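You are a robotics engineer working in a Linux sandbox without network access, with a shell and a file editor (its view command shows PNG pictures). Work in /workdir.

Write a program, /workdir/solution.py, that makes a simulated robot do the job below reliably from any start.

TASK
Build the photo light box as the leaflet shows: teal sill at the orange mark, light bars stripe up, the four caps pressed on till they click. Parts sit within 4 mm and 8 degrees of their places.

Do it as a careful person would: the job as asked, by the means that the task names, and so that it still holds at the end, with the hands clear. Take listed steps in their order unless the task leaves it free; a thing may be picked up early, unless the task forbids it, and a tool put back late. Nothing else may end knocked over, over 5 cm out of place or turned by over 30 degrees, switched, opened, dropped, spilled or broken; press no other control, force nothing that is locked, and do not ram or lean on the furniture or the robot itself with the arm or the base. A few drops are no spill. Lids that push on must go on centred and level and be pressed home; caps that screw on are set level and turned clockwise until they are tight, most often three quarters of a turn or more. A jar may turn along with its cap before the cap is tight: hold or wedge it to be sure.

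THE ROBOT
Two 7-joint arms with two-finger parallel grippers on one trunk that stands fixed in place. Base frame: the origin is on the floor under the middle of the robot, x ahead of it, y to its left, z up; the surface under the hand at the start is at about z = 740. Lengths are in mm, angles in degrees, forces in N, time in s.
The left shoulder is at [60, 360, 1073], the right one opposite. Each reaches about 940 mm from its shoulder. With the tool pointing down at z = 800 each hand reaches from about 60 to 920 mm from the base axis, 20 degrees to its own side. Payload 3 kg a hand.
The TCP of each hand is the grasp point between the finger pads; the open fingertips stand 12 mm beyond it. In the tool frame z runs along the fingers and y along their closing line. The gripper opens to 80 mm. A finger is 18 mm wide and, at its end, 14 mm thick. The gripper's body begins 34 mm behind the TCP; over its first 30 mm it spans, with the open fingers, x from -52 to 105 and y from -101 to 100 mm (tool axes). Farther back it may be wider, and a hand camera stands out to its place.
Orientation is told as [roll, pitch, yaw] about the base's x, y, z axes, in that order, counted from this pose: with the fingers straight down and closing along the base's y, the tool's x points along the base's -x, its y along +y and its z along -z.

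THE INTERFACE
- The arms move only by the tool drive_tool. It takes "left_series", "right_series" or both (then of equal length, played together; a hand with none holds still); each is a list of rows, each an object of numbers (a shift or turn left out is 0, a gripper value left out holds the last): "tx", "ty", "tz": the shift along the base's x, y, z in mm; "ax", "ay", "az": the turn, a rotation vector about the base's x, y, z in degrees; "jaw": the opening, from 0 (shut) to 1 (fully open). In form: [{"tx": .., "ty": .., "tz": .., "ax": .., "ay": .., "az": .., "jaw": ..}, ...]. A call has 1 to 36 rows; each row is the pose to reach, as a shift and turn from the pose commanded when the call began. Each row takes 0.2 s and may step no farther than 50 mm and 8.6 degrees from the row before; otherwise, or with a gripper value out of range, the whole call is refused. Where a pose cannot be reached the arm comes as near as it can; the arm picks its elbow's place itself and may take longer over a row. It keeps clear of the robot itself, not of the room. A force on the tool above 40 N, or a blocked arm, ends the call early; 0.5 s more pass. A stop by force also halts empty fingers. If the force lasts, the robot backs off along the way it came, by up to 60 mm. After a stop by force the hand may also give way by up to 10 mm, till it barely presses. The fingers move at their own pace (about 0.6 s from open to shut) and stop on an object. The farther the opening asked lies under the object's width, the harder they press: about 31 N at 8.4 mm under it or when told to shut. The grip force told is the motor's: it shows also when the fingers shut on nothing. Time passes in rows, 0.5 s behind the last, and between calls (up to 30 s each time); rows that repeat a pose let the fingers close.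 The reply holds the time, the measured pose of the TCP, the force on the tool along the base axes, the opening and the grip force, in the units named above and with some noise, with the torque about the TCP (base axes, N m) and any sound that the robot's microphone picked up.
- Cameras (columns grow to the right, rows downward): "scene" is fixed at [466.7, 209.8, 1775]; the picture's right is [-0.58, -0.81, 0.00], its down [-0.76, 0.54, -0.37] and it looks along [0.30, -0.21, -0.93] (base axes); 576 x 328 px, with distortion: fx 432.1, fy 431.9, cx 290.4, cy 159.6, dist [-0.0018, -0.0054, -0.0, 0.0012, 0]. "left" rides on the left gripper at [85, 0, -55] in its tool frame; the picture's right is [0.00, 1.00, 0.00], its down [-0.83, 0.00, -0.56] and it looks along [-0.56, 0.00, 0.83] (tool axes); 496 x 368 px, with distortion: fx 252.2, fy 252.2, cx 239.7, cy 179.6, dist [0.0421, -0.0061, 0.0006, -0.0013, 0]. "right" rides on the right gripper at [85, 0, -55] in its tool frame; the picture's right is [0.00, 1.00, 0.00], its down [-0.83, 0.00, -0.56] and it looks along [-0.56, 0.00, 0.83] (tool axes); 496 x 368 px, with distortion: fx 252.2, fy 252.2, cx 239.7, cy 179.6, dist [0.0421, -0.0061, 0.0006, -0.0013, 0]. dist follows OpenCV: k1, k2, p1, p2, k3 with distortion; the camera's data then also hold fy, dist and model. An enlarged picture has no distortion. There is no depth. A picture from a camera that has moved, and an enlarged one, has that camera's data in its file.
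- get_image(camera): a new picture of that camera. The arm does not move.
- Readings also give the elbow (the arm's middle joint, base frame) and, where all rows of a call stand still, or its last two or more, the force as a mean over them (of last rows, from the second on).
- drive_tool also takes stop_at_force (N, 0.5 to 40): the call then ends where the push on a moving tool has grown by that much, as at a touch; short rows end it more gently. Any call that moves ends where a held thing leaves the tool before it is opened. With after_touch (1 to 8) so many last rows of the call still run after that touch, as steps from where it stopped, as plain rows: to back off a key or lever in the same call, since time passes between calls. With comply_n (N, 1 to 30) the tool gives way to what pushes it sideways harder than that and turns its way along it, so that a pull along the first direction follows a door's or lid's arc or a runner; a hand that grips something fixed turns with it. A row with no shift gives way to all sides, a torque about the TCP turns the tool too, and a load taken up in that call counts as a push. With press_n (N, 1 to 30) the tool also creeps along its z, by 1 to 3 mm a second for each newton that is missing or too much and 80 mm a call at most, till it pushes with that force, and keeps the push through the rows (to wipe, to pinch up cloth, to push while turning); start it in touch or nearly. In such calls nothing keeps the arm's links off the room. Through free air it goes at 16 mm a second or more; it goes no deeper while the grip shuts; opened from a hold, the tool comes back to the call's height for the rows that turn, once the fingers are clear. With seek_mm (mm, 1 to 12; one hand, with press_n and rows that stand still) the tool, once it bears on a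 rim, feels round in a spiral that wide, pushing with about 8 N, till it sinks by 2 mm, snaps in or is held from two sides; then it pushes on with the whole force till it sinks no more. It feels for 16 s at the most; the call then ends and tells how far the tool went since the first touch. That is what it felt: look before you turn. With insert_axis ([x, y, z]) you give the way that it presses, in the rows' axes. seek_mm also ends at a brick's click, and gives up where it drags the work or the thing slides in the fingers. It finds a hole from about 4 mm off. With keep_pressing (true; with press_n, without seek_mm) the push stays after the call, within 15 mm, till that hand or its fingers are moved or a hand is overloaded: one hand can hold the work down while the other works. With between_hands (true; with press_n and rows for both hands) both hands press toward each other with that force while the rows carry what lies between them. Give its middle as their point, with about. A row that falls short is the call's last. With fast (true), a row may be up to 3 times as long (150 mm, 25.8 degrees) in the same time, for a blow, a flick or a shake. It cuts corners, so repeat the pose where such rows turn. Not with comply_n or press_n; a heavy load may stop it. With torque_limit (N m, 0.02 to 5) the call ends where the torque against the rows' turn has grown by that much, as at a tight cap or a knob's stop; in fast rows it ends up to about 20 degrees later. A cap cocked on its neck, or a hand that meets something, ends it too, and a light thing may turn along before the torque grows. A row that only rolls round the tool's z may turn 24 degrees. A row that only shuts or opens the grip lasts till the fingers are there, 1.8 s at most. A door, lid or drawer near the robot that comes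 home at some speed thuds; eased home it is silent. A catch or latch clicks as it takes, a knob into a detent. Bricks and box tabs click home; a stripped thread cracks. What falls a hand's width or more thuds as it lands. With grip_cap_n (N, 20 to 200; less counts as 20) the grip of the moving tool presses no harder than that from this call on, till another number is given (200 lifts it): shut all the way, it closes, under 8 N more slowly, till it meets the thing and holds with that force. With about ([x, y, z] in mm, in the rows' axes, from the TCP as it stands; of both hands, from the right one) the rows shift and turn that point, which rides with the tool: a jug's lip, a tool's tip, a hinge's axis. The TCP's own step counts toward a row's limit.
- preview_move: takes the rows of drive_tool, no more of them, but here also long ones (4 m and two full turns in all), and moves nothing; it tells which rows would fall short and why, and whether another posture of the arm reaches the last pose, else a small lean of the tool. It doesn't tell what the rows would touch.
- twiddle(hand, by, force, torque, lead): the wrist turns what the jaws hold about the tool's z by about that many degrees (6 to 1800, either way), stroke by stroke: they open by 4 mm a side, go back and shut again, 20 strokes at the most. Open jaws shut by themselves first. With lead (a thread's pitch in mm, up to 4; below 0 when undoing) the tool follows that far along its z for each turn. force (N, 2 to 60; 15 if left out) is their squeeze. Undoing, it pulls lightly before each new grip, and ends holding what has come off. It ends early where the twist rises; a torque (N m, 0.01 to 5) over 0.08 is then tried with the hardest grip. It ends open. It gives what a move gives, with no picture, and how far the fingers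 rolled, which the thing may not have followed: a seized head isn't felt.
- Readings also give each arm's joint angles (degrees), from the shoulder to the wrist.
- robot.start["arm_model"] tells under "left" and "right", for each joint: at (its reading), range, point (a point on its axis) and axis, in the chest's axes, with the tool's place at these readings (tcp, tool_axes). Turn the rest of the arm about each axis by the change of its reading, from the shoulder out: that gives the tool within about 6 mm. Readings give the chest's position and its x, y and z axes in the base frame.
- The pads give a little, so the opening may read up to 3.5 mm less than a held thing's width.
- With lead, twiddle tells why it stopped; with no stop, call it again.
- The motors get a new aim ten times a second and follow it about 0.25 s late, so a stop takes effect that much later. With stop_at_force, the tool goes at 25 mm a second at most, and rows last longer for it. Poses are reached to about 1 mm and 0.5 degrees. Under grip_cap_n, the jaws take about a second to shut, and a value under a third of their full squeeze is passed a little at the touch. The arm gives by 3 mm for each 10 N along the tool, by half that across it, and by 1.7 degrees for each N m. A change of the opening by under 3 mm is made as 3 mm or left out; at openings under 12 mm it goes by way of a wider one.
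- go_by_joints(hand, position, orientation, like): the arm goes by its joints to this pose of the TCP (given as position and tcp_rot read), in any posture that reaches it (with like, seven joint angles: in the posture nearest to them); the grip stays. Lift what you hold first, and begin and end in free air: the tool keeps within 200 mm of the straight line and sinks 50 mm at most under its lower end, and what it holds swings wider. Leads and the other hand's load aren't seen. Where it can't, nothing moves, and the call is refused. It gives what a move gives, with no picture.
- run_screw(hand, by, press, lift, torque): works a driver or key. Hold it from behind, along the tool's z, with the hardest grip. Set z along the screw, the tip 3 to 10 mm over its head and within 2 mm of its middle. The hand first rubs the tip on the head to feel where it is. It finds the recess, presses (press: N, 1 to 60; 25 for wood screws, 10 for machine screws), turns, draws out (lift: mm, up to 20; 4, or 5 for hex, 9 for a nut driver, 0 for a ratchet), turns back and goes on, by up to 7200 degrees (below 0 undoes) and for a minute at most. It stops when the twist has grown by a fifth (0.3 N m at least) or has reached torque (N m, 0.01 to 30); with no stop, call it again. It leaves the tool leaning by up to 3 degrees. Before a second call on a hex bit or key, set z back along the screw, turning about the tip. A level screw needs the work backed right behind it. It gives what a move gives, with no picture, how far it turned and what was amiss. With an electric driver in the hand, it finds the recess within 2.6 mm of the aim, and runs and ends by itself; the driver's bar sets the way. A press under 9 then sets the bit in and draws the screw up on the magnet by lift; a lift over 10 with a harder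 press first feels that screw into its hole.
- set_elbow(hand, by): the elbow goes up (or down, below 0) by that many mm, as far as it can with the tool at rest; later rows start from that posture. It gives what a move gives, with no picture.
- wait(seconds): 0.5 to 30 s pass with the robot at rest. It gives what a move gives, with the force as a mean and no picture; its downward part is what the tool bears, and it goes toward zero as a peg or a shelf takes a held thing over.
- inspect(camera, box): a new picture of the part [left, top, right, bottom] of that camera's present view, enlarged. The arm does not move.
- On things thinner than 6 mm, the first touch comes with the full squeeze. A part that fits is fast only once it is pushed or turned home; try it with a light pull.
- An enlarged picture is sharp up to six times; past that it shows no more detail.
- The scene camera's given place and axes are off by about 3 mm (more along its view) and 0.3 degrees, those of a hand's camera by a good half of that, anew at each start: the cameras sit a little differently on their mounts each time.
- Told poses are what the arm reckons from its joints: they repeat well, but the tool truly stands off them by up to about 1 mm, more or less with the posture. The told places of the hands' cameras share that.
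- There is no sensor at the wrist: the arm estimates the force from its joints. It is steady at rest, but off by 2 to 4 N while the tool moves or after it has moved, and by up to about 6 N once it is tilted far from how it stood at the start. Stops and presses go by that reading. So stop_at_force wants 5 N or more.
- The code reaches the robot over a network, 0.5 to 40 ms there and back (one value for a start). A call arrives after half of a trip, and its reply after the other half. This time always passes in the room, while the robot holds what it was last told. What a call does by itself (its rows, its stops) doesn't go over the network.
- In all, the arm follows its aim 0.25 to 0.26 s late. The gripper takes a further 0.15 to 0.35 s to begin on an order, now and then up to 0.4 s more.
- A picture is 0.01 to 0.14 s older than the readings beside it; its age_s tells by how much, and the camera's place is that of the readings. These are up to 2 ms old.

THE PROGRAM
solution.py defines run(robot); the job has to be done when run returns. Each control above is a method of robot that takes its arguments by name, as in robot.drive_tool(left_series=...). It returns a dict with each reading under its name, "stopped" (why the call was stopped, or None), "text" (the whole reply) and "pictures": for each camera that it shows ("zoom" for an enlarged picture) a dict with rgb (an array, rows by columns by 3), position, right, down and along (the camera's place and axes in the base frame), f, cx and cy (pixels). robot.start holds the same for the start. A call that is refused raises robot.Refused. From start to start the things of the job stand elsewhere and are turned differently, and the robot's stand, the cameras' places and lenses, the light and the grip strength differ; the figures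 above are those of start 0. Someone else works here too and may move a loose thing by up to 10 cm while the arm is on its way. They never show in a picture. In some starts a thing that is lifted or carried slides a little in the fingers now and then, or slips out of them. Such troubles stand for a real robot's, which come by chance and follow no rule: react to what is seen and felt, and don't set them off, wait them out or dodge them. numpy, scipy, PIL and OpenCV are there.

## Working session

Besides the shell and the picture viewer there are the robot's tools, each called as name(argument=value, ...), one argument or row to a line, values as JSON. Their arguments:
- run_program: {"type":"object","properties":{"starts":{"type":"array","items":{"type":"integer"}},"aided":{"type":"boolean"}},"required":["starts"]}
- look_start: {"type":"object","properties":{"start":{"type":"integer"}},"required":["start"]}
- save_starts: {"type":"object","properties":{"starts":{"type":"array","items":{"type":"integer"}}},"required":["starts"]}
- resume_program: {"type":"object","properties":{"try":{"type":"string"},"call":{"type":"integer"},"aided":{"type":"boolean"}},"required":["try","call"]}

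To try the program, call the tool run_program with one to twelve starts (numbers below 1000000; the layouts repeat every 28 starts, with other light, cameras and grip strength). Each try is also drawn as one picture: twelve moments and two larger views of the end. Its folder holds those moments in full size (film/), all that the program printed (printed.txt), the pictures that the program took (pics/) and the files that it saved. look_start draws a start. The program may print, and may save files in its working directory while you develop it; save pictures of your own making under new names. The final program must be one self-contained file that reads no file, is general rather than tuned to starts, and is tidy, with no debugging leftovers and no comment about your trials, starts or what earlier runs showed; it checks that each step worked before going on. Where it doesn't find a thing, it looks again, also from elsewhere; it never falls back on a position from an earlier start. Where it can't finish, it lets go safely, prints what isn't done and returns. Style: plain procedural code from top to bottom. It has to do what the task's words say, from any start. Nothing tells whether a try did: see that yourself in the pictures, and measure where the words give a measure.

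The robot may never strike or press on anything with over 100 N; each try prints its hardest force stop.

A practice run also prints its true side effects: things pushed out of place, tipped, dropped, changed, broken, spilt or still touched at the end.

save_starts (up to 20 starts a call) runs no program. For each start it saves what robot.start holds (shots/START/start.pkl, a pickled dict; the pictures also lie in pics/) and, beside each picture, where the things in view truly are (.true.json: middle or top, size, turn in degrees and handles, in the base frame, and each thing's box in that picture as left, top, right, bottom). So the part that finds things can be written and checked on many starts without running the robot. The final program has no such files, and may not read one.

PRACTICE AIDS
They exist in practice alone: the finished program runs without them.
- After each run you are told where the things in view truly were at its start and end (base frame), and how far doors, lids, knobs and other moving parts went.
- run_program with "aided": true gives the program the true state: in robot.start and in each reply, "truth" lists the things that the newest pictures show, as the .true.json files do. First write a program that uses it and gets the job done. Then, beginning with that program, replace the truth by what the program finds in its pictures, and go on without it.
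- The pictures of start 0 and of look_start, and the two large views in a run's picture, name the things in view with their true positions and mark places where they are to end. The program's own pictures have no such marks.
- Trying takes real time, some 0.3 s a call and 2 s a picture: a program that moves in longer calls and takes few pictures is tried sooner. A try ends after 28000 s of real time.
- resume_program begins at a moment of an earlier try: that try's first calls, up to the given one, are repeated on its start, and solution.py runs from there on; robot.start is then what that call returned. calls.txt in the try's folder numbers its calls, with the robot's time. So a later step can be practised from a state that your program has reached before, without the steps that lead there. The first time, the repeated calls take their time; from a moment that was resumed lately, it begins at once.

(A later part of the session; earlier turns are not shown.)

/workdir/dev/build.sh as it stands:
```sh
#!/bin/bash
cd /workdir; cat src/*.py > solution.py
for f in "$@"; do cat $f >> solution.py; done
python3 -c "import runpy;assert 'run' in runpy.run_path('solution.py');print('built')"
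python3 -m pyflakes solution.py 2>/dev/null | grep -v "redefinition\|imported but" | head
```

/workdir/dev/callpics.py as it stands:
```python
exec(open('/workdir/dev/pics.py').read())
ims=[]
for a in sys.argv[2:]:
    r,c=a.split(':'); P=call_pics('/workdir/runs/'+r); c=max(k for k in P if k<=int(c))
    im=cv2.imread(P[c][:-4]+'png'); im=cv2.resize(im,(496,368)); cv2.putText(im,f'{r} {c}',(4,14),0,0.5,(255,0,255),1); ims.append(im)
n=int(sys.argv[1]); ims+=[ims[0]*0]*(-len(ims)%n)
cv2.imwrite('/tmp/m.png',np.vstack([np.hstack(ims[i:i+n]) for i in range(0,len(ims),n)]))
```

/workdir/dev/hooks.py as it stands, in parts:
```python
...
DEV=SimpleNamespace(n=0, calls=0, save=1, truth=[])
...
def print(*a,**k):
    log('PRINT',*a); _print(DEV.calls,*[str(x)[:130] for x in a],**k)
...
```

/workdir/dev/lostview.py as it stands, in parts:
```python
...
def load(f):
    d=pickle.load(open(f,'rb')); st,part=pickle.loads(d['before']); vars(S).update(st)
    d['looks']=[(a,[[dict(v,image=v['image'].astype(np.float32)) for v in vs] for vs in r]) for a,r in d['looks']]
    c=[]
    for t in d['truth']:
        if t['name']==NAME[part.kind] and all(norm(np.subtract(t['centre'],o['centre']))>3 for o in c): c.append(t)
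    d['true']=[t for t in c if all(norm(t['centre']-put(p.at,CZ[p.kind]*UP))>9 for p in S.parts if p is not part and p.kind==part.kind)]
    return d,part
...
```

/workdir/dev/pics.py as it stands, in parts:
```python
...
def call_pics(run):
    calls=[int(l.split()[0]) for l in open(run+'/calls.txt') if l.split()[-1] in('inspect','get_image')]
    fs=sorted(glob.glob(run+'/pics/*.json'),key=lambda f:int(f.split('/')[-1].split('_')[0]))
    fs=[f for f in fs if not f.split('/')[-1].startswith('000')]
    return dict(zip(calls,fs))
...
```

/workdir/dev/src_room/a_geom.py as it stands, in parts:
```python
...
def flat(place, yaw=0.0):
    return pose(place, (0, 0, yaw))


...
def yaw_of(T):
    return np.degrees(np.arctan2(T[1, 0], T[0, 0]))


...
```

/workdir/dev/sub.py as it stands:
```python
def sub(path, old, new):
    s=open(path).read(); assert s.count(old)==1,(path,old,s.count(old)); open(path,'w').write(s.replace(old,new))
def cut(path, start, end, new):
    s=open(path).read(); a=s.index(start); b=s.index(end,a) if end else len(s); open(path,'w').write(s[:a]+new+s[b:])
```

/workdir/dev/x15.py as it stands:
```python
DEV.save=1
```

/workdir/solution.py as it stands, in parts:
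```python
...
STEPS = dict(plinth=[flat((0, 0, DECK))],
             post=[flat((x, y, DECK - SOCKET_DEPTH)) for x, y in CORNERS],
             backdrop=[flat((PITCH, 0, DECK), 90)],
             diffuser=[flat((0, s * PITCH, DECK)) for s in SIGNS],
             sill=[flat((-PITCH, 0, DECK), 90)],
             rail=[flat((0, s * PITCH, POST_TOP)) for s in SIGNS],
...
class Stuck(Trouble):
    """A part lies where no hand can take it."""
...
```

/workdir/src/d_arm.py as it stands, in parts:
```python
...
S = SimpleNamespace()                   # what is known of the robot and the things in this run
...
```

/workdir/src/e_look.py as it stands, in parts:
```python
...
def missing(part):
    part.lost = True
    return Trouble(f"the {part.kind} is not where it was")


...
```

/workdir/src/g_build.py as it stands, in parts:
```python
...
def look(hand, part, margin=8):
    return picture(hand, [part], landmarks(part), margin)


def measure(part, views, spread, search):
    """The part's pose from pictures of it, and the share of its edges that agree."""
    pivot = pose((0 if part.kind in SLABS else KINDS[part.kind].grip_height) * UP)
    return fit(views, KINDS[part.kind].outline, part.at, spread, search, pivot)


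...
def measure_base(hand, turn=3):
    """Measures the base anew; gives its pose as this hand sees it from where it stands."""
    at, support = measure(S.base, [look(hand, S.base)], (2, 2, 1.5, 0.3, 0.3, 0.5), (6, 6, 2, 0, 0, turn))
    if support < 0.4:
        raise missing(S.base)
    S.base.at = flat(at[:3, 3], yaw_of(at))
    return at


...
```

View /workdir/runs/075_start3002/film.png

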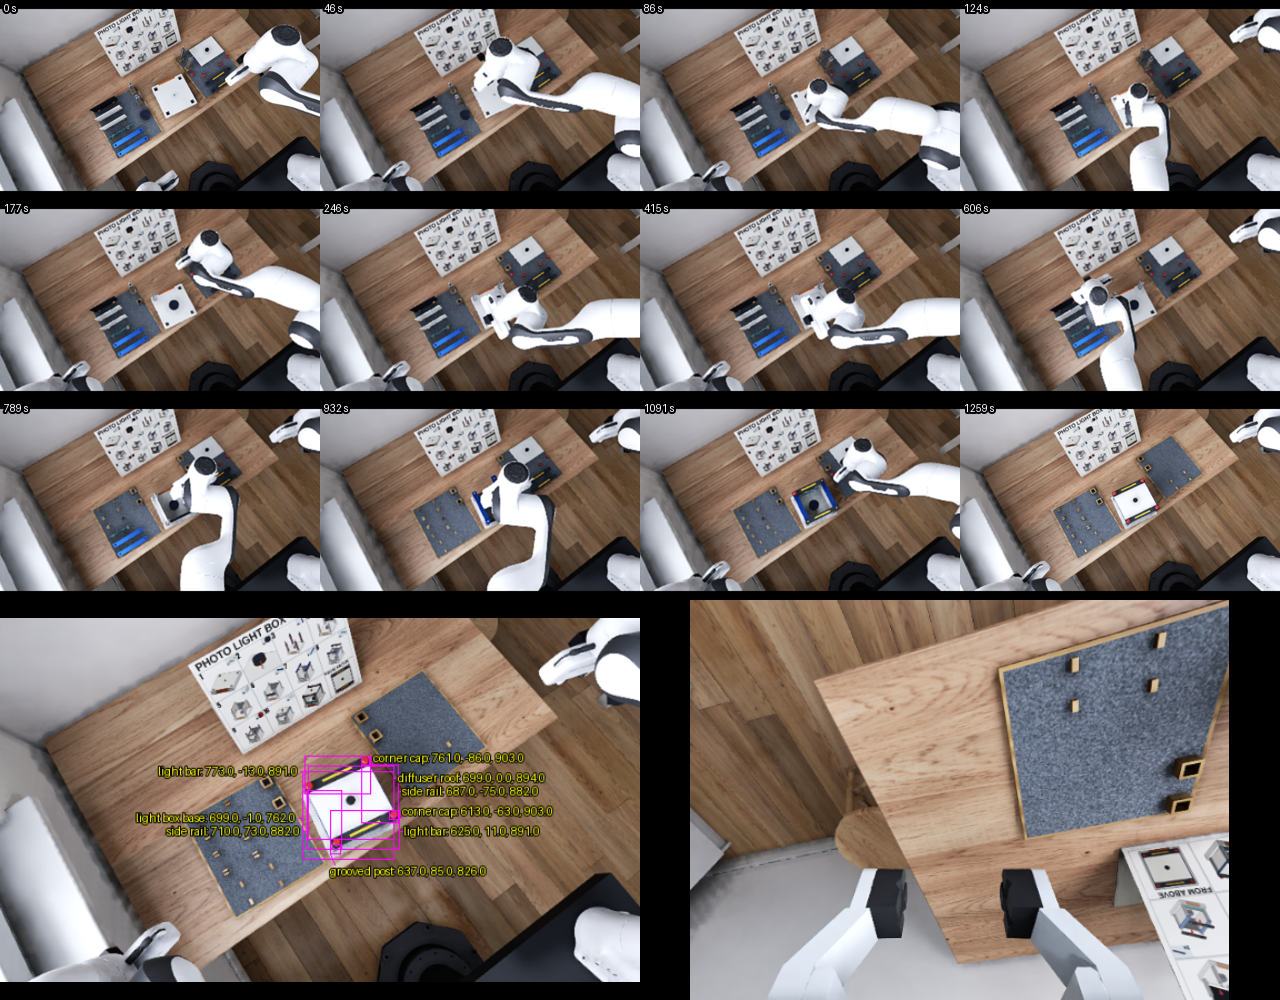

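```bash
cd /workdir && cp solution.py dev/solution_v2.py && cat > dev/x17.py <<'E'
DEV.save=2
for n in list(STEPS)[2:]: STEPS[n]=[]
E
dev/build.sh dev/hooks.py dev/x17.py
```

```text
built
```

run_program(
  starts=[3002],
  aided=true,
)

```text
start 3002: the program ran to its end; ended at 634 s after 501 calls; force stops 0; side effects: none; picture: runs/076_start3002/film.png
truly, at the start (base frame, mm): light box base middle [745.0, -36.0, 762.0], turned 82.0 degrees; show plinth middle [746.0, 156.0, 759.0], turned -93.0 degrees; grooved post middle [895.0, 136.0, 827.0], turned -93.0 degrees; grooved post middle [905.0, -198.0, 827.0], turned -90.0 degrees; grooved post middle [825.0, 140.0, 827.0], turned -93.0 degrees; grooved post middle [835.0, -198.0, 827.0], turned -90.0 degrees; backdrop panel middle [906.0, 303.0, 800.0], turned -93.0 degrees; diffuser panel middle [852.0, 306.0, 800.0], turned -93.0 degrees; diffuser panel middle [797.0, 309.0, 800.0], turned -93.0 degrees; front sill middle [745.0, 312.0, 762.0], turned -93.0 degrees; side rail middle [695.0, 294.0, 760.0], turned -93.0 degrees; light bar middle [697.0, -310.0, 761.0], turned -90.0 degrees; side rail middle [643.0, 296.0, 760.0], turned -93.0 degrees; light bar middle [645.0, -310.0, 761.0], turned -90.0 degrees; diffuser roof middle [862.0, -355.0, 761.0], turned -90.0 degrees; corner cap middle [792.0, -197.0, 755.0], turned 179.0 degrees
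truly, at the end (base frame, mm): light box base middle [697.0, -2.0, 762.0], turned 82.0 degrees; show plinth middle [697.0, -1.0, 783.0], turned -124.0 degrees; grooved post middle [612.0, -65.0, 825.0], turned -98.0 degrees; grooved post middle [633.0, 84.0, 825.0], turned -8.0 degrees; grooved post middle [782.0, 62.0, 825.0], turned -98.0 degrees; grooved post middle [760.0, -87.0, 825.0], turned -99.0 degrees; backdrop panel middle [906.0, 303.0, 800.0], turned -93.0 degrees; diffuser panel middle [851.0, 306.0, 800.0], turned -93.0 degrees; diffuser panel middle [796.0, 309.0, 800.0], turned -93.0 degrees; front sill middle [745.0, 312.0, 762.0], turned -93.0 degrees; side rail middle [695.0, 294.0, 760.0], turned -93.0 degrees; light bar middle [697.0, -310.0, 761.0], turned -90.0 degrees; side rail middle [643.0, 296.0, 760.0], turned -93.0 degrees; light bar middle [645.0, -310.0, 761.0], turned -90.0 degrees; diffuser roof middle [862.0, -355.0, 761.0], turned -90.0 degrees; corner cap middle [792.0, -197.0, 755.0], turned 179.0 degrees
211 Trying again: the post did not go in.
232 Trying again: the post did not go in.
251 Trying again: the post did not go in.
268 Trying again: the post did not go in.
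336 Trying again: the post did not go in.
357 Trying again: the post did not go in.
378 Trying again: the post did not go in.
394 Trying again: the post did not go in.
497 The light box is built.
```

```bash
cd /workdir && awk '/checkpoint post/{n++} n>=2' runs/076_start3002/log.txt | head -48 | cut -c1-200; grep "^20[0-9] \|^21[01] " runs/076_start3002/joints.txt | cut -c1-200; grep "^20[0-9] " runs/076_start3002/truth.txt | cut -c1-330
```

```text
== checkpoint post call 181 t 188.0
PLAN post right 2.5 -30 [  0.   0. 125.] 0 0
  fit75 measure sup 0.81 at [ 904.86 -198.99  747.84] d [ 0.27 -0.97 -0.02] [ 0.1  -0.01 -0.47]
  fit76 measure sup 0.77 at [ 905.3  -199.19  748.1 ] d [ 0.44 -0.2   0.25] [-0.    0.    0.02]
  fit77 measure sup 0.78 at [ 904.61 -199.02  747.97] d [-0.26 -0.03  0.13] [-0.   -0.    0.05]
  fit78 measure_in_hand sup 0.71 at [ 904.64 -197.97  777.72] d [0.02 0.21 0.23] [-0.18 -0.29  0.04]
  fit79 measure_in_hand sup 0.72 at [ 904.53 -197.98  777.8 ] d [-0.66  0.21  1.33] [-0.22 -0.24  0.04]
  fit80 measure_in_hand sup 0.72 at [ 904.54 -197.98  777.8 ] d [-0.65  0.19  6.32] [-0.22 -0.24  0.04]
  fit81 measure_in_hand sup 0.63 at [ 908.34 -198.13  772.79] d [-0.35  0.11  7.27] [-0.13  1.65  0.02]
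  fit82 measure sup 0.95 at [697.45  -0.81 738.56] d [-0.31 -1.25 -1.27] [0.03 0.03 0.15]
  fit83 find_place sup 0.92 at [719.09 147.63 738.48] d [ 0.1  -0.01 -0.  ] [-0. -0. -0.]
  fit84 measure_in_hand sup 0.76 at [653.26  59.45 795.12] d [-0.03 -0.02  0.38] [ 0.01 -0.15  0.05]
  fit85 measure_in_hand sup 0.78 at [653.24  59.39 795.15] d [-0.56 -0.02  1.43] [-0.08  0.04  0.04]
  fit86 measure_in_hand sup 0.78 at [653.25  59.39 795.15] d [-0.58  0.01  6.43] [-0.08  0.03  0.04]
  fit87 measure_in_hand sup 0.65 at [653.35  60.31 793.99] d [-0.14  0.05 11.26] [-0.11  0.66  0.05]
  STOP 209 stopped in row 9 (right hand): the force on the tool changed by as much as was asked
   lowered [-0.21 -0.32 28.02] [1.0, -1.4, -0.4]
   MISS 210
PRINT Trying again: the post did not go in.
  fit88 measure sup 0.96 at [697.81  -0.58 738.06] d [-0.32 -0.25 -0.5 ] [-0.04 -0.   -0.01]
  fit89 find_place sup 0.93 at [719.42 147.94 738.16] d [ 0.17 -0.09 -0.  ] [-0. -0. -0.]
  fit90 measure_in_hand sup 0.79 at [615.66 111.11 794.65] d [-0.04  0.09  0.02] [-0.09 -0.08 -0.01]
  fit91 measure_in_hand sup 0.81 at [615.67 111.08 794.66] d [-0.46 -0.02  1.05] [-0.04  0.21  0.02]
  fit92 measure_in_hand sup 0.80 at [615.64 111.1  794.66] d [-0.46  0.08  0.99] [-0.11 -7.72 -0.02]
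  fit93 measure_in_hand sup 0.82 at [615.66 111.06 794.67] d [-0.57  0.07  1.15] [-0.07  8.07 -0.01]
  fit94 measure_in_hand sup 0.81 at [615.65 111.08 794.66] d [-0.54  0.09  6.05] [-0.09  0.18 -0.01]
  fit95 measure_in_hand sup 0.80 at [615.68 111.13 794.64] d [-0.7  -0.01  5.99] [-0.05 -7.48  0.03]
  fit96 measure_in_hand sup 0.83 at [615.64 111.05 794.66] d [-0.32  0.08  6.15] [-0.07  7.87  0.  ]
  fit97 measure_in_hand sup 0.69 at [615.87 112.8  792.47] d [0.15 0.01 9.82] [-0.06  1.3   0.03]
  fit98 measure_in_hand sup 0.70 at [615.92 113.21 791.97] d [-0.06  0.01  9.37] [-0.08 -6.01  0.03]
  fit99 measure_in_hand sup 0.55 at [615.67 110.5  788.66] d [-0.36  0.08  6.15] [-0.02  7.6   0.02]
  STOP 230 stopped in row 7 (right hand): the force on the tool changed by as much as was asked
   lowered [ 0.45  0.19 28.24] [0.5, -1.0, 1.5]
   MISS 231
PRINT Trying again: the post did not go in.
  fit100 measure sup 0.97 at [697.92   0.27 737.4 ] d [ 0.03 -0.85 -0.66] [-0.01  0.01  0.05]
  fit101 find_place sup 0.91 at [719.44 148.75 737.43] d [ 0.11 -0.04 -0.  ] [-0. -0. -0.]
  fit102 measure_in_hand sup 0.80 at [653.53  61.58 794.2 ] d [-0.03 -0.04  0.03] [0.04 0.02 0.01]
  fit103 measure_in_hand sup 0.80 at [653.52  61.58 794.2 ] d [-0.13 -0.06  1.04] [-0.01  0.45  0.  ]
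  fit104 measure_in_hand sup 0.80 at [653.52  61.59 794.2 ] d [-0.09 -0.07  1.03] [-0.04 -7.46  0.  ]
  fit105 measure_in_hand sup 0.80 at [653.53  61.57 794.2 ] d [-0.23 -0.04  1.09] [-0.    8.33  0.  ]
  fit106 measure_in_hand sup 0.80 at [653.53  61.58 794.2 ] d [-0.22 -0.05  6.04] [-0.02  0.4   0.  ]
  fit107 measure_in_hand sup 0.79 at [653.53  61.61 794.2 ] d [-0.34 -0.09  6.03] [-0.03 -7.25  0.02]
  fit108 measure_in_hand sup 0.79 at [653.53  61.55 794.2 ] d [-0.01 -0.03  6.11] [-0.02  8.09  0.  ]
  fit109 measure_in_hand sup 0.64 at [653.77  63.13 792.21] d [ 0.01 -0.05 10.01] [-0.02  1.23  0.01]
  fit110 measure_in_hand sup 0.66 at [654.07  64.64 790.33] d [ 0.03 -0.14  8.1 ] [ 0.04 -5.53  0.02]
  fit111 measure_in_hand sup 0.50 at [653.53  61.65 787.98] d [-0.16 -0.06  5.91] [-0.01  8.09 -0.02]
  STOP 249 stopped in row 7 (right hand): the force on the tool changed by as much as was asked
203 drive_tool [652.5, 57.0, 922.2] [-0.4, -30.6, 81.9] [11.3, 35.6, 24.5, 101.0, 21.0, 27.9, -69.6] [-1.3, 1.0, 0.5] 17.9
206 drive_tool [633.1, 82.2, 901.5] [-0.3, -30.6, 82.4] [13.9, 37.5, 24.7, 101.8, 20.5, 24.5, -68.3] [0.5, -1.4, -0.9] 17.9
207 drive_tool [633.8, 83.6, 902.0] [-0.3, -30.6, 81.4] [14.4, 37.5, 24.3, 101.7, 20.5, 24.1, -67.3] [0.6, -1.9, -1.5] 17.9
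208 drive_tool [633.4, 82.6, 901.9] [-0.3, -30.6, 81.4] [14.2, 37.4, 24.4, 101.9, 20.6, 24.1, -67.4] [0.9, -1.7, -0.9] 17.9
209 drive_tool [633.7, 82.8, 899.6] [-0.3, -30.5, 81.5] [14.2, 37.7, 24.4, 101.8, 20.4, 23.9, -67.4] [1.0, -1.4, -0.4] 17.9
211 drive_tool [633.3, 82.7, 922.2] [-0.3, -30.5, 81.4] [14.0, 35.2, 24.5, 102.0, 20.3, 25.9, -66.3] [1.0, -1.1, -1.4] 17.9
200 fit82 tNone held post: light box base [697.0, -2.0, 762.0] 82.0 0; show plinth [697.0, -1.0, 783.0] -124.0 0; grooved post [895.0, 136.0, 827.0] -93.0 0; grooved post [604.0, 54.0, 877.0] -9.0 0; grooved post [782.0, 62.0, 825.0] -98.0 0; grooved post [760.0, -87.0, 825.0] -99.0 0; backdrop panel [906.0, 303.0, 800.0] -93.0 
201 fit83 tNone held post: light box base [697.0, -2.0, 762.0] 82.0 0; show plinth [697.0, -1.0, 783.0] -124.0 0; grooved post [895.0, 136.0, 827.0] -93.0 0; grooved post [604.0, 54.0, 877.0] -9.0 0; grooved post [782.0, 62.0, 825.0] -98.0 0; grooved post [760.0, -87.0, 825.0] -99.0 0; backdrop panel [906.0, 303.0, 800.0] -93.0 
204 fit84 tNone held post: light box base [697.0, -2.0, 762.0] 82.0 0; show plinth [697.0, -1.0, 783.0] -124.0 0; grooved post [895.0, 136.0, 827.0] -93.0 0; grooved post [653.0, 60.0, 874.0] -8.0 0; grooved post [782.0, 62.0, 825.0] -98.0 0; grooved post [760.0, -87.0, 825.0] -99.0 0; backdrop panel [906.0, 303.0, 800.0] -93.0 
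205 fit84 tNone held post: light box base [697.0, -2.0, 762.0] 82.0 0; show plinth [697.0, -1.0, 783.0] -124.0 0; grooved post [895.0, 136.0, 827.0] -93.0 0; grooved post [653.0, 60.0, 874.0] -8.0 0; grooved post [782.0, 62.0, 825.0] -98.0 0; grooved post [760.0, -87.0, 825.0] -99.0 0; backdrop panel [906.0, 303.0, 800.0] -93.0 
```

```bash
cd /workdir && python3 - <<'E'
import cv2,numpy as np
d='runs/076_start3002/'
a=cv2.imread(d+'fit082.jpg');b=cv2.imread(d+'fit083.jpg');c=cv2.imread(d+'fit084.jpg')
cv2.imwrite('/tmp/m.png',np.vstack([np.hstack([a,b]),c]))
E
cat > dev/poststat.py <<'E'
import re,glob,sys,numpy as np
rows=[]
for f in sorted(sum([glob.glob(f'/workdir/runs/{r}_*/log.txt') for r in sys.argv[1:]],[])):
    L=open(f).read().split('\n'); cur=None
    for i,l in enumerate(L):
        if l.startswith('PLAN'): w=l.split(); cur=(w[1],w[2],int(w[4]))
        if 'find_place' in l and cur and cur[0]=='post':
            n=lambda s:[float(x) for x in re.findall(r'-?\d+\.?\d*',s.split('at')[1])]
            b=n(L[i-1]); out='?'
            for m in L[i:i+60]:
                if 'MISS' in m: out='MISS'; break
                if 'checkpoint post' in m: out='ok'; break
                if m.startswith('PRINT'): out='other'; break
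            low=next((m.split('lowered')[1] for m in L[i:i+60] if 'lowered' in m),'')
            rows.append((cur[2],b[2],b[3:6],out,f.split('/')[-2],cur[1],low[:26]))
for lean in sorted(set(r[0] for r in rows)):
    R=[r for r in rows if r[0]==lean]; z=np.array([r[1] for r in R])
    print(lean,len(R),'z',z.mean().round(2),z.std().round(2),'miss',sum(r[3]=='MISS' for r in R))
for r in rows:
    if r[3]=='MISS': print(r)
E
python3 dev/poststat.py 071 073 076
```

```text
-30 14 z 738.45 1.2 miss 8
-20 10 z 739.87 0.41 miss 0
-10 29 z 739.83 0.45 miss 0
0 35 z 739.8 0.43 miss 1
30 1 z 740.15 0.0 miss 0
(0, 739.67, [0.06, 0.51, 0.09], 'MISS', '073_start304', 'right', ' [-0.42 -0.07 25.06] [-0.4')
(-30, 738.56, [-0.31, -1.25, -1.27], 'MISS', '076_start3002', 'right', ' [-0.21 -0.32 28.02] [1.0,')
(-30, 738.06, [-0.32, -0.25, -0.5], 'MISS', '076_start3002', 'right', ' [ 0.45  0.19 28.24] [0.5,')
(-30, 737.4, [0.03, -0.85, -0.66], 'MISS', '076_start3002', 'right', ' [ 0.34 -0.22 28.97] [0.0,')
(-30, 737.32, [-0.05, 0.1, -0.08], 'MISS', '076_start3002', 'right', ' [-0.58 -0.29 29.16] [0.7,')
(-30, 737.19, [-0.15, 0.31, -0.13], 'MISS', '076_start3002', 'right', ' [-0.5  -0.25 28.41] [0.7,')
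(-30, 737.26, [0.26, 0.45, 0.07], 'MISS', '076_start3002', 'right', ' [-0.05 -0.73 28.34] [0.3,')
(-30, 737.11, [-0.39, -0.88, -0.15], 'MISS', '076_start3002', 'right', ' [-0.49 -0.48 28.68] [0.0,')
(-30, 737.22, [0.09, 0.5, 0.1], 'MISS', '076_start3002', 'right', ' [-0.2  -0.37 28.51] [0.0,')
```

View /tmp/m.png

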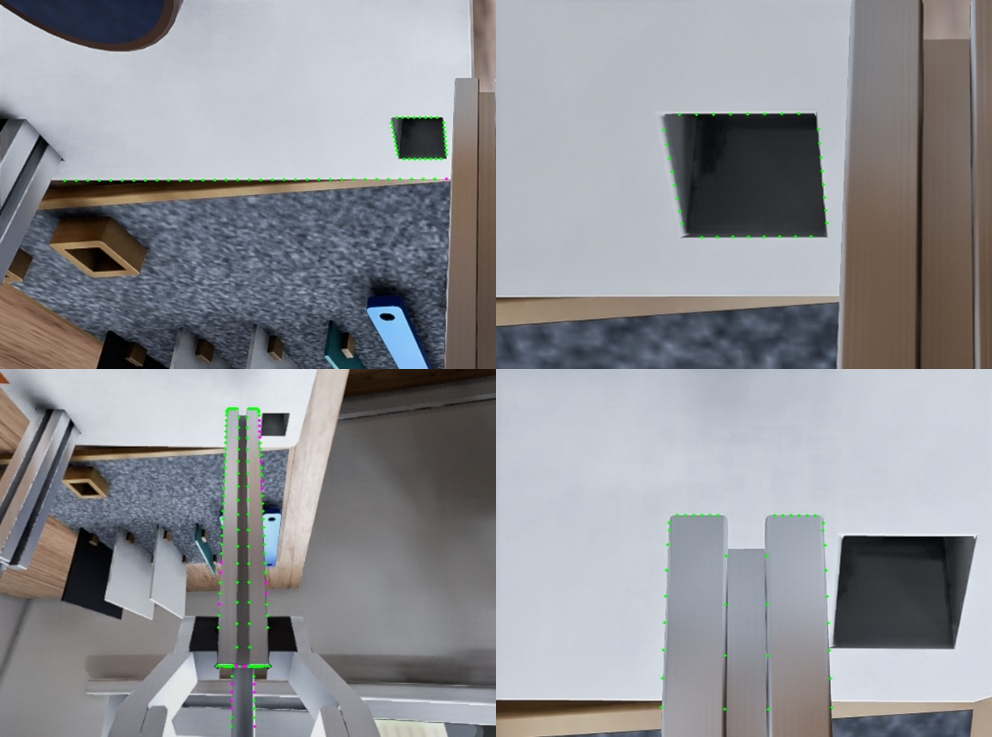

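```bash
cd /workdir && python3 - <<'E'
exec(open('dev/sub.py').read())
sub('src/g_build.py','''    """Measures the base anew; gives its pose as this hand sees it from where it stands."""
    at, support = measure(S.base, [look(hand, S.base)], (2, 2, 1.5, 0.3, 0.3, 0.5), (6, 6, 2, 0, 0, turn))
    if support < 0.4:
        raise missing(S.base)
    S.base.at = flat(at[:3, 3], yaw_of(at))
''','''    """Measures the base anew, at its known height; gives its pose as this hand sees it from where it stands."""
    at, support = measure(S.base, [look(hand, S.base)], (2, 2, 0.5, 0.2, 0.2, 0.5), (6, 6, 0.5, 0, 0, turn))
    if support < 0.4:
        raise missing(S.base)
    S.base.at = flat((*at[:2, 3], S.base.at[2, 3]), yaw_of(at))
''')
E
dev/build.sh dev/hooks.py dev/x17.py; grep -l "^PLAN post .* -[345]0 " runs/0[67]*/log.txt | tr '\n' ' '
```

```text
built
runs/064_start1014/log.txt runs/071_start2004/log.txt runs/071_start2006/log.txt runs/071_start2009/log.txt runs/073_start301/log.txt runs/073_start306/log.txt runs/076_start3002/log.txt 
```

run_program(
  starts=[3002],
  aided=true,
)

```text
start 3002: the program ran to its end; ended at 278 s after 248 calls; force stops 0; side effects: none; picture: runs/077_start3002/film.png
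truly, at the start (base frame, mm): light box base middle [745.0, -36.0, 762.0], turned 82.0 degrees; show plinth middle [746.0, 156.0, 759.0], turned -93.0 degrees; grooved post middle [895.0, 136.0, 827.0], turned -93.0 degrees; grooved post middle [905.0, -198.0, 827.0], turned -90.0 degrees; grooved post middle [825.0, 140.0, 827.0], turned -93.0 degrees; grooved post middle [835.0, -198.0, 827.0], turned -90.0 degrees; backdrop panel middle [906.0, 303.0, 800.0], turned -93.0 degrees; diffuser panel middle [852.0, 306.0, 800.0], turned -93.0 degrees; diffuser panel middle [797.0, 309.0, 800.0], turned -93.0 degrees; front sill middle [745.0, 312.0, 762.0], turned -93.0 degrees; side rail middle [695.0, 294.0, 760.0], turned -93.0 degrees; light bar middle [697.0, -310.0, 761.0], turned -90.0 degrees; side rail middle [643.0, 296.0, 760.0], turned -93.0 degrees; light bar middle [645.0, -310.0, 761.0], turned -90.0 degrees; diffuser roof middle [862.0, -355.0, 761.0], turned -90.0 degrees; corner cap middle [792.0, -197.0, 755.0], turned 179.0 degrees
truly, at the end (base frame, mm): light box base middle [697.0, 0.0, 762.0], turned 82.0 degrees; show plinth middle [697.0, 0.0, 783.0], turned -122.0 degrees; grooved post middle [612.0, -63.0, 825.0], turned -98.0 degrees; grooved post middle [633.0, 85.0, 825.0], turned -8.0 degrees; grooved post middle [782.0, 64.0, 825.0], turned -98.0 degrees; grooved post middle [760.0, -85.0, 825.0], turned -98.0 degrees; backdrop panel middle [906.0, 303.0, 800.0], turned -93.0 degrees; diffuser panel middle [851.0, 306.0, 800.0], turned -93.0 degrees; diffuser panel middle [796.0, 309.0, 800.0], turned -93.0 degrees; front sill middle [745.0, 312.0, 762.0], turned -93.0 degrees; side rail middle [695.0, 294.0, 760.0], turned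 -93.0 degrees; light bar middle [697.0, -310.0, 761.0], turned -90.0 degrees; side rail middle [643.0, 296.0, 760.0], turned -93.0 degrees; light bar middle [645.0, -310.0, 761.0], turned -90.0 degrees; diffuser roof middle [862.0, -355.0, 761.0], turned -90.0 degrees; corner cap middle [792.0, -197.0, 755.0], turned 179.0 degrees
244 The light box is built.
```

```bash
cd /workdir && cp -r src dev/src_bak15 && dev/build.sh dev/hooks.py dev/x15.py && cat >> solution.py <<'E'
_persist3=persist
def persist(step,*a):
    if a[:1]==('cap',):
        global find_again
        fa=find_again
        def once(part):
            try: fa(part)
            except Trouble as t: raise Stuck(str(t))
        find_again=once
    return _persist3(step,*a)
E
```

```text
built
```

run_program(
  starts=[3008,3009],
  aided=true,
)

```text
start 3008: the program ran to its end; ended at 925 s after 777 calls; force stops 0; side effects: none; picture: runs/078_start3008/film.png
truly, at the start (base frame, mm): light box base middle [749.0, 10.0, 762.0], turned -87.0 degrees; show plinth middle [650.0, 228.0, 759.0], turned 52.0 degrees; grooved post middle [840.0, 195.0, 827.0], turned -99.0 degrees; grooved post middle [842.0, -159.0, 827.0], turned -86.0 degrees; grooved post middle [771.0, 206.0, 827.0], turned -99.0 degrees; grooved post middle [772.0, -164.0, 827.0], turned -86.0 degrees; backdrop panel middle [868.0, 360.0, 800.0], turned -99.0 degrees; diffuser panel middle [813.0, 368.0, 800.0], turned -99.0 degrees; diffuser panel middle [759.0, 377.0, 800.0], turned -99.0 degrees; front sill middle [707.0, 385.0, 762.0], turned -99.0 degrees; side rail middle [657.0, 371.0, 760.0], turned -99.0 degrees; light bar middle [641.0, -284.0, 761.0], turned -86.0 degrees; side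 rail middle [605.0, 379.0, 760.0], turned -99.0 degrees; light bar middle [589.0, -288.0, 761.0], turned -86.0 degrees; diffuser roof middle [809.0, -319.0, 761.0], turned -86.0 degrees; corner cap middle [792.0, -200.0, 755.0], turned 19.0 degrees
truly, at the end (base frame, mm): light box base middle [650.0, 0.0, 762.0], turned -84.0 degrees; show plinth middle [650.0, 0.0, 783.0], turned 65.0 degrees; grooved post middle [568.0, 67.0, 825.0], turned -84.0 degrees; grooved post middle [583.0, -82.0, 825.0], turned -84.0 degrees; grooved post middle [732.0, -67.0, 825.0], turned -84.0 degrees; backdrop panel middle [725.0, 7.0, 824.0], turned 96.0 degrees; diffuser panel middle [643.0, 74.0, 824.0], turned -174.0 degrees; diffuser panel middle [658.0, -75.0, 824.0], turned -174.0 degrees; front sill middle [576.0, -8.0, 786.0], turned 96.0 degrees; side rail middle [643.0, 75.0, 882.0], turned -174.0 degrees; light bar middle [575.0, -7.0, 891.0], turned -84.0 degrees; side rail middle [658.0, -75.0, 882.0], turned -174.0 degrees; light bar middle [724.0, 7.0, 891.0], turned -84.0 degrees; diffuser roof middle [650.0, 0.0, 894.0], turned -84.0 degrees; corner cap middle [568.0, 67.0, 903.0], turned -16.0 degrees; corner cap middle [583.0, -82.0, 903.0], turned -70.0 degrees
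773 The light box is built.

start 3009: the program ran to its end; ended at 1254 s after 977 calls; force stops 0; side effects: none; picture: runs/078_start3009/film.png
truly, at the start (base frame, mm): light box base middle [689.0, -88.0, 762.0], turned -97.0 degrees; show plinth middle [719.0, 117.0, 759.0], turned -158.0 degrees; grooved post middle [849.0, 67.0, 827.0], turned -90.0 degrees; grooved post middle [832.0, -264.0, 827.0], turned -88.0 degrees; grooved post middle [779.0, 67.0, 827.0], turned -90.0 degrees; grooved post middle [762.0, -267.0, 827.0], turned -88.0 degrees; backdrop panel middle [851.0, 234.0, 800.0], turned -90.0 degrees; diffuser panel middle [796.0, 234.0, 800.0], turned -90.0 degrees; diffuser panel middle [741.0, 235.0, 800.0], turned -90.0 degrees; front sill middle [689.0, 235.0, 762.0], turned -90.0 degrees; side rail middle [641.0, 214.0, 760.0], turned -90.0 degrees; light bar middle [628.0, -384.0, 761.0], turned -88.0 degrees; side rail middle [589.0, 214.0, 760.0], turned -90.0 degrees; light bar middle [576.0, -386.0, 761.0], turned -88.0 degrees; diffuser roof middle [795.0, -423.0, 761.0], turned -88.0 degrees; corner cap middle [714.0, -277.0, 755.0], turned -159.0 degrees
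truly, at the end (base frame, mm): light box base middle [640.0, -80.0, 762.0], turned -100.0 degrees; show plinth middle [640.0, -80.0, 783.0], turned 131.0 degrees; grooved post middle [553.0, -141.0, 825.0], turned -100.0 degrees; grooved post middle [578.0, 7.0, 825.0], turned -100.0 degrees; grooved post middle [726.0, -18.0, 825.0], turned -10.0 degrees; backdrop panel middle [714.0, -92.0, 824.0], turned -99.0 degrees; diffuser panel middle [628.0, -153.0, 824.0], turned -9.0 degrees; diffuser panel middle [653.0, -5.0, 824.0], turned -10.0 degrees; front sill middle [566.0, -67.0, 786.0], turned -100.0 degrees; side rail middle [652.0, -6.0, 882.0], turned -10.0 degrees; light bar middle [713.0, -92.0, 891.0], turned 80.0 degrees; side rail middle [627.0, -154.0, 882.0], turned -9.0 degrees; light bar middle [565.0, -67.0, 891.0], turned 80.0 degrees; diffuser roof middle [639.0, -80.0, 894.0], turned -100.0 degrees; corner cap middle [553.0, -141.0, 903.0], turned -113.0 degrees; corner cap middle [578.0, 7.0, 903.0], turned 176.0 degrees
109 Trying again: the plinth slipped out of the fingers.
483 Trying again: the rail slipped out of the fingers.
656 Trying again: the bar slipped out of the fingers.
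972 The light box is built.
```

```bash
cd /workdir && cat dev/pics.py; ls runs/075_start3008/film; python3 - <<'E'
import cv2,numpy as np,glob
for r in ('3008','3009'):
    ims=[cv2.imread(f) for f in sorted(glob.glob(f'/workdir/runs/075_start{r}/film/*.png'))]
    print(ims[0].shape)
E
awk '$4=="wait"{print $1,$2,$2-p} {p=$2}' runs/075_start3008/calls.txt | awk '$3>1.8' | tr '\n' ';'; echo; awk '$4=="wait"{print $1,$2,$2-p} {p=$2}' runs/075_start3009/calls.txt | awk '$3>1.8'| tr '\n' ';'
```

```text
exec(open('/workdir/dev/errs.py').read().split('def truths')[0])
import json
from PIL import Image
np.set_printoptions(precision=2)
def call_pics(run):
    calls=[int(l.split()[0]) for l in open(run+'/calls.txt') if l.split()[-1] in('inspect','get_image')]
    fs=sorted(glob.glob(run+'/pics/*.json'),key=lambda f:int(f.split('/')[-1].split('_')[0]))
    fs=[f for f in fs if not f.split('/')[-1].startswith('000')]
    return dict(zip(calls,fs))
def load_view(run,call,mount):
    f=call_pics(run)[call]; j=json.load(open(f))
    J={int(l.split()[0]):l for l in open(run+'/joints.txt')}; l=J[max(k for k in J if k<call)]
    eye=pose(j['position']); eye[:3,:3]=Rotation.from_matrix(np.c_[j['right'],j['down'],j['along']]).as_matrix()
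    T=eye@inv(MOUNT)
    return dict(image=np.array(Image.open(f[:-4]+'png').convert('RGB')).astype(np.float32),eye=T@mount,tool=T,f=j['f'],cx=j['cx'],cy=j['cy'],dist=j.get('dist')),l
00_0s.png
01_52s.png
02_94s.png
03_177s.png
04_292s.png
05_476s.png
06_660s.png
07_917s.png
08_1131s.png
09_1396s.png
10_1646s.png
11_1944s.png
(400, 640, 3)
(400, 640, 3)
100 106.1 2.1;215 253.6 2;534 687.8 2;815 1078.3 2.1;1037 1402.1 2.6;1156 1553.7 2;
167 189.7 2;396 500.2 2;606 814.9 2;898 1166.6 2;1017 1322.3 7.6;1133 1473.3 7;1249 1620.6 7.8;1365 1770.3 8;1481 1919.8 8.3;1597 2071.9 7.6;1713 2221.2 7.5;1829 2371.8 8;1945 2518.2 6.9;2061 2660.0 7.3;
```

View /workdir/runs/075_start3008/film.png

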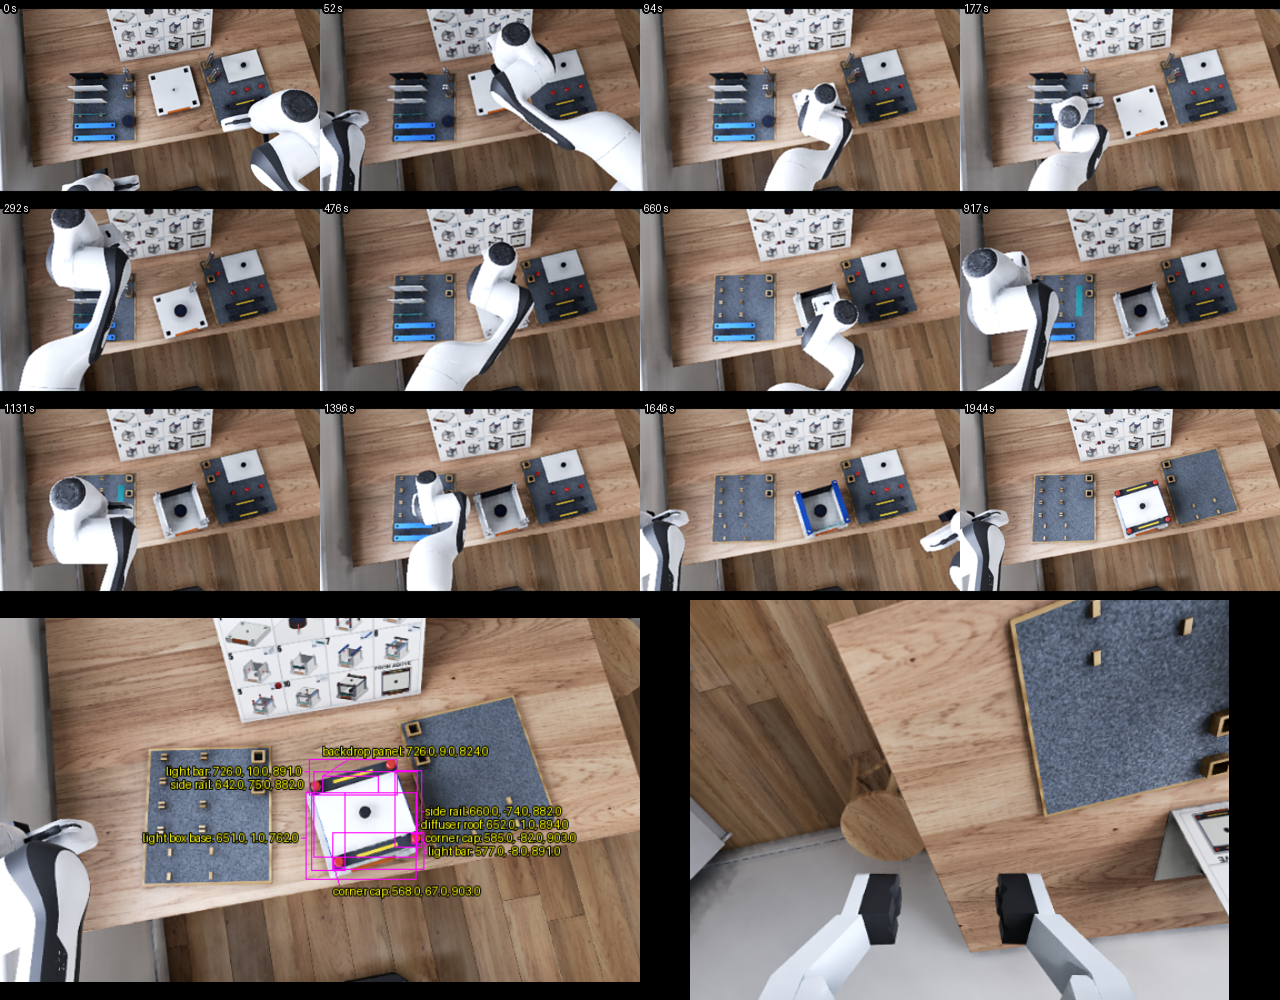

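```bash
cd /workdir && sed -n '880,912p' runs/075_start3009/calls.txt | tr '\n' ';'; python3 dev/callpics.py 3 075_start3009:886 075_start3009:891 075_start3009:896 075_start3009:904 075_start3009:908 075_start3009:912; python3 - <<'E'
exec(open('/workdir/dev/pics.py').read())
P=call_pics('/workdir/runs/075_start3009')
for c in P:
    if 880<c<915: print(c,np.round(json.load(open(P[c]))['position']))
E
```

```text
880 1144.7 s drive_tool;881 1145.7 s wait;882 1145.7 s inspect;883 1147.2 s drive_tool;884 1147.2 s preview_move;885 1151.5 s drive_tool;886 1151.5 s inspect;887 1151.7 s preview_move;888 1152.6 s drive_tool;889 1153.8 s drive_tool;890 1154.7 s drive_tool;891 1156.2 s drive_tool;892 1156.2 s inspect;893 1157.9 s drive_tool;894 1160.0 s drive_tool;895 1160.0 s inspect;896 1160.5 s preview_move;897 1164.6 s drive_tool;898 1166.6 s wait;899 1167.9 s drive_tool;900 1172.0 s drive_tool;901 1172.1 s preview_move;902 1173.6 s drive_tool;903 1174.9 s drive_tool;904 1175.9 s wait;905 1176.0 s inspect;906 1176.0 s preview_move;907 1179.1 s drive_tool;908 1180.2 s wait;909 1180.2 s inspect;910 1180.2 s preview_move;911 1183.3 s drive_tool;912 1184.4 s wait;882 [ 625. -220. 1011.]
886 [ 610. -410.  891.]
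892 [ 610. -410.  831.]
895 [ 610. -410.  861.]
905 [ 452. -275. 1134.]
909 [ 650. -379. 1135.]
913 [ 815. -229. 1135.]
```

View /tmp/m.png

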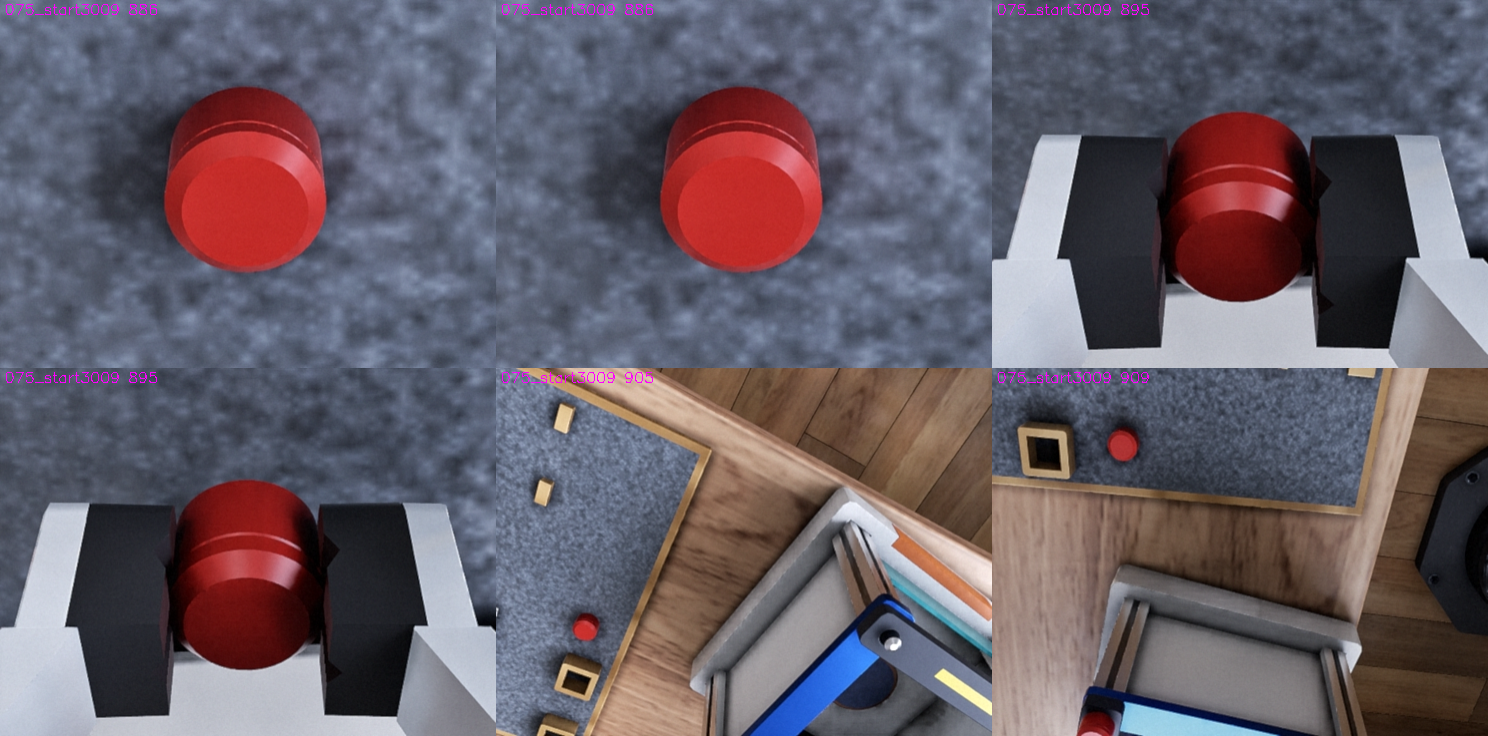

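```bash
cd /workdir && dev/build.sh dev/hooks.py dev/x15.py; cat dev/sum.sh
```

```text
built
#!/bin/bash
for d in /workdir/runs/$1_*; do echo "== $(basename $d)"; grep -E "PRINT|MISS|FOUND|FORCED|SHIFT|DRAG|GRAB|SALVAGED|HANDOVER|handed|took|Traceback|Error|passed its limit" $d/log.txt | sed -e 's/PRINT //' -e 's/Trying again: //' -e 's/array//g' | grep -v "slipped out" | cut -c1-150 | uniq -c | sed 's/^ *1 //'; done
```

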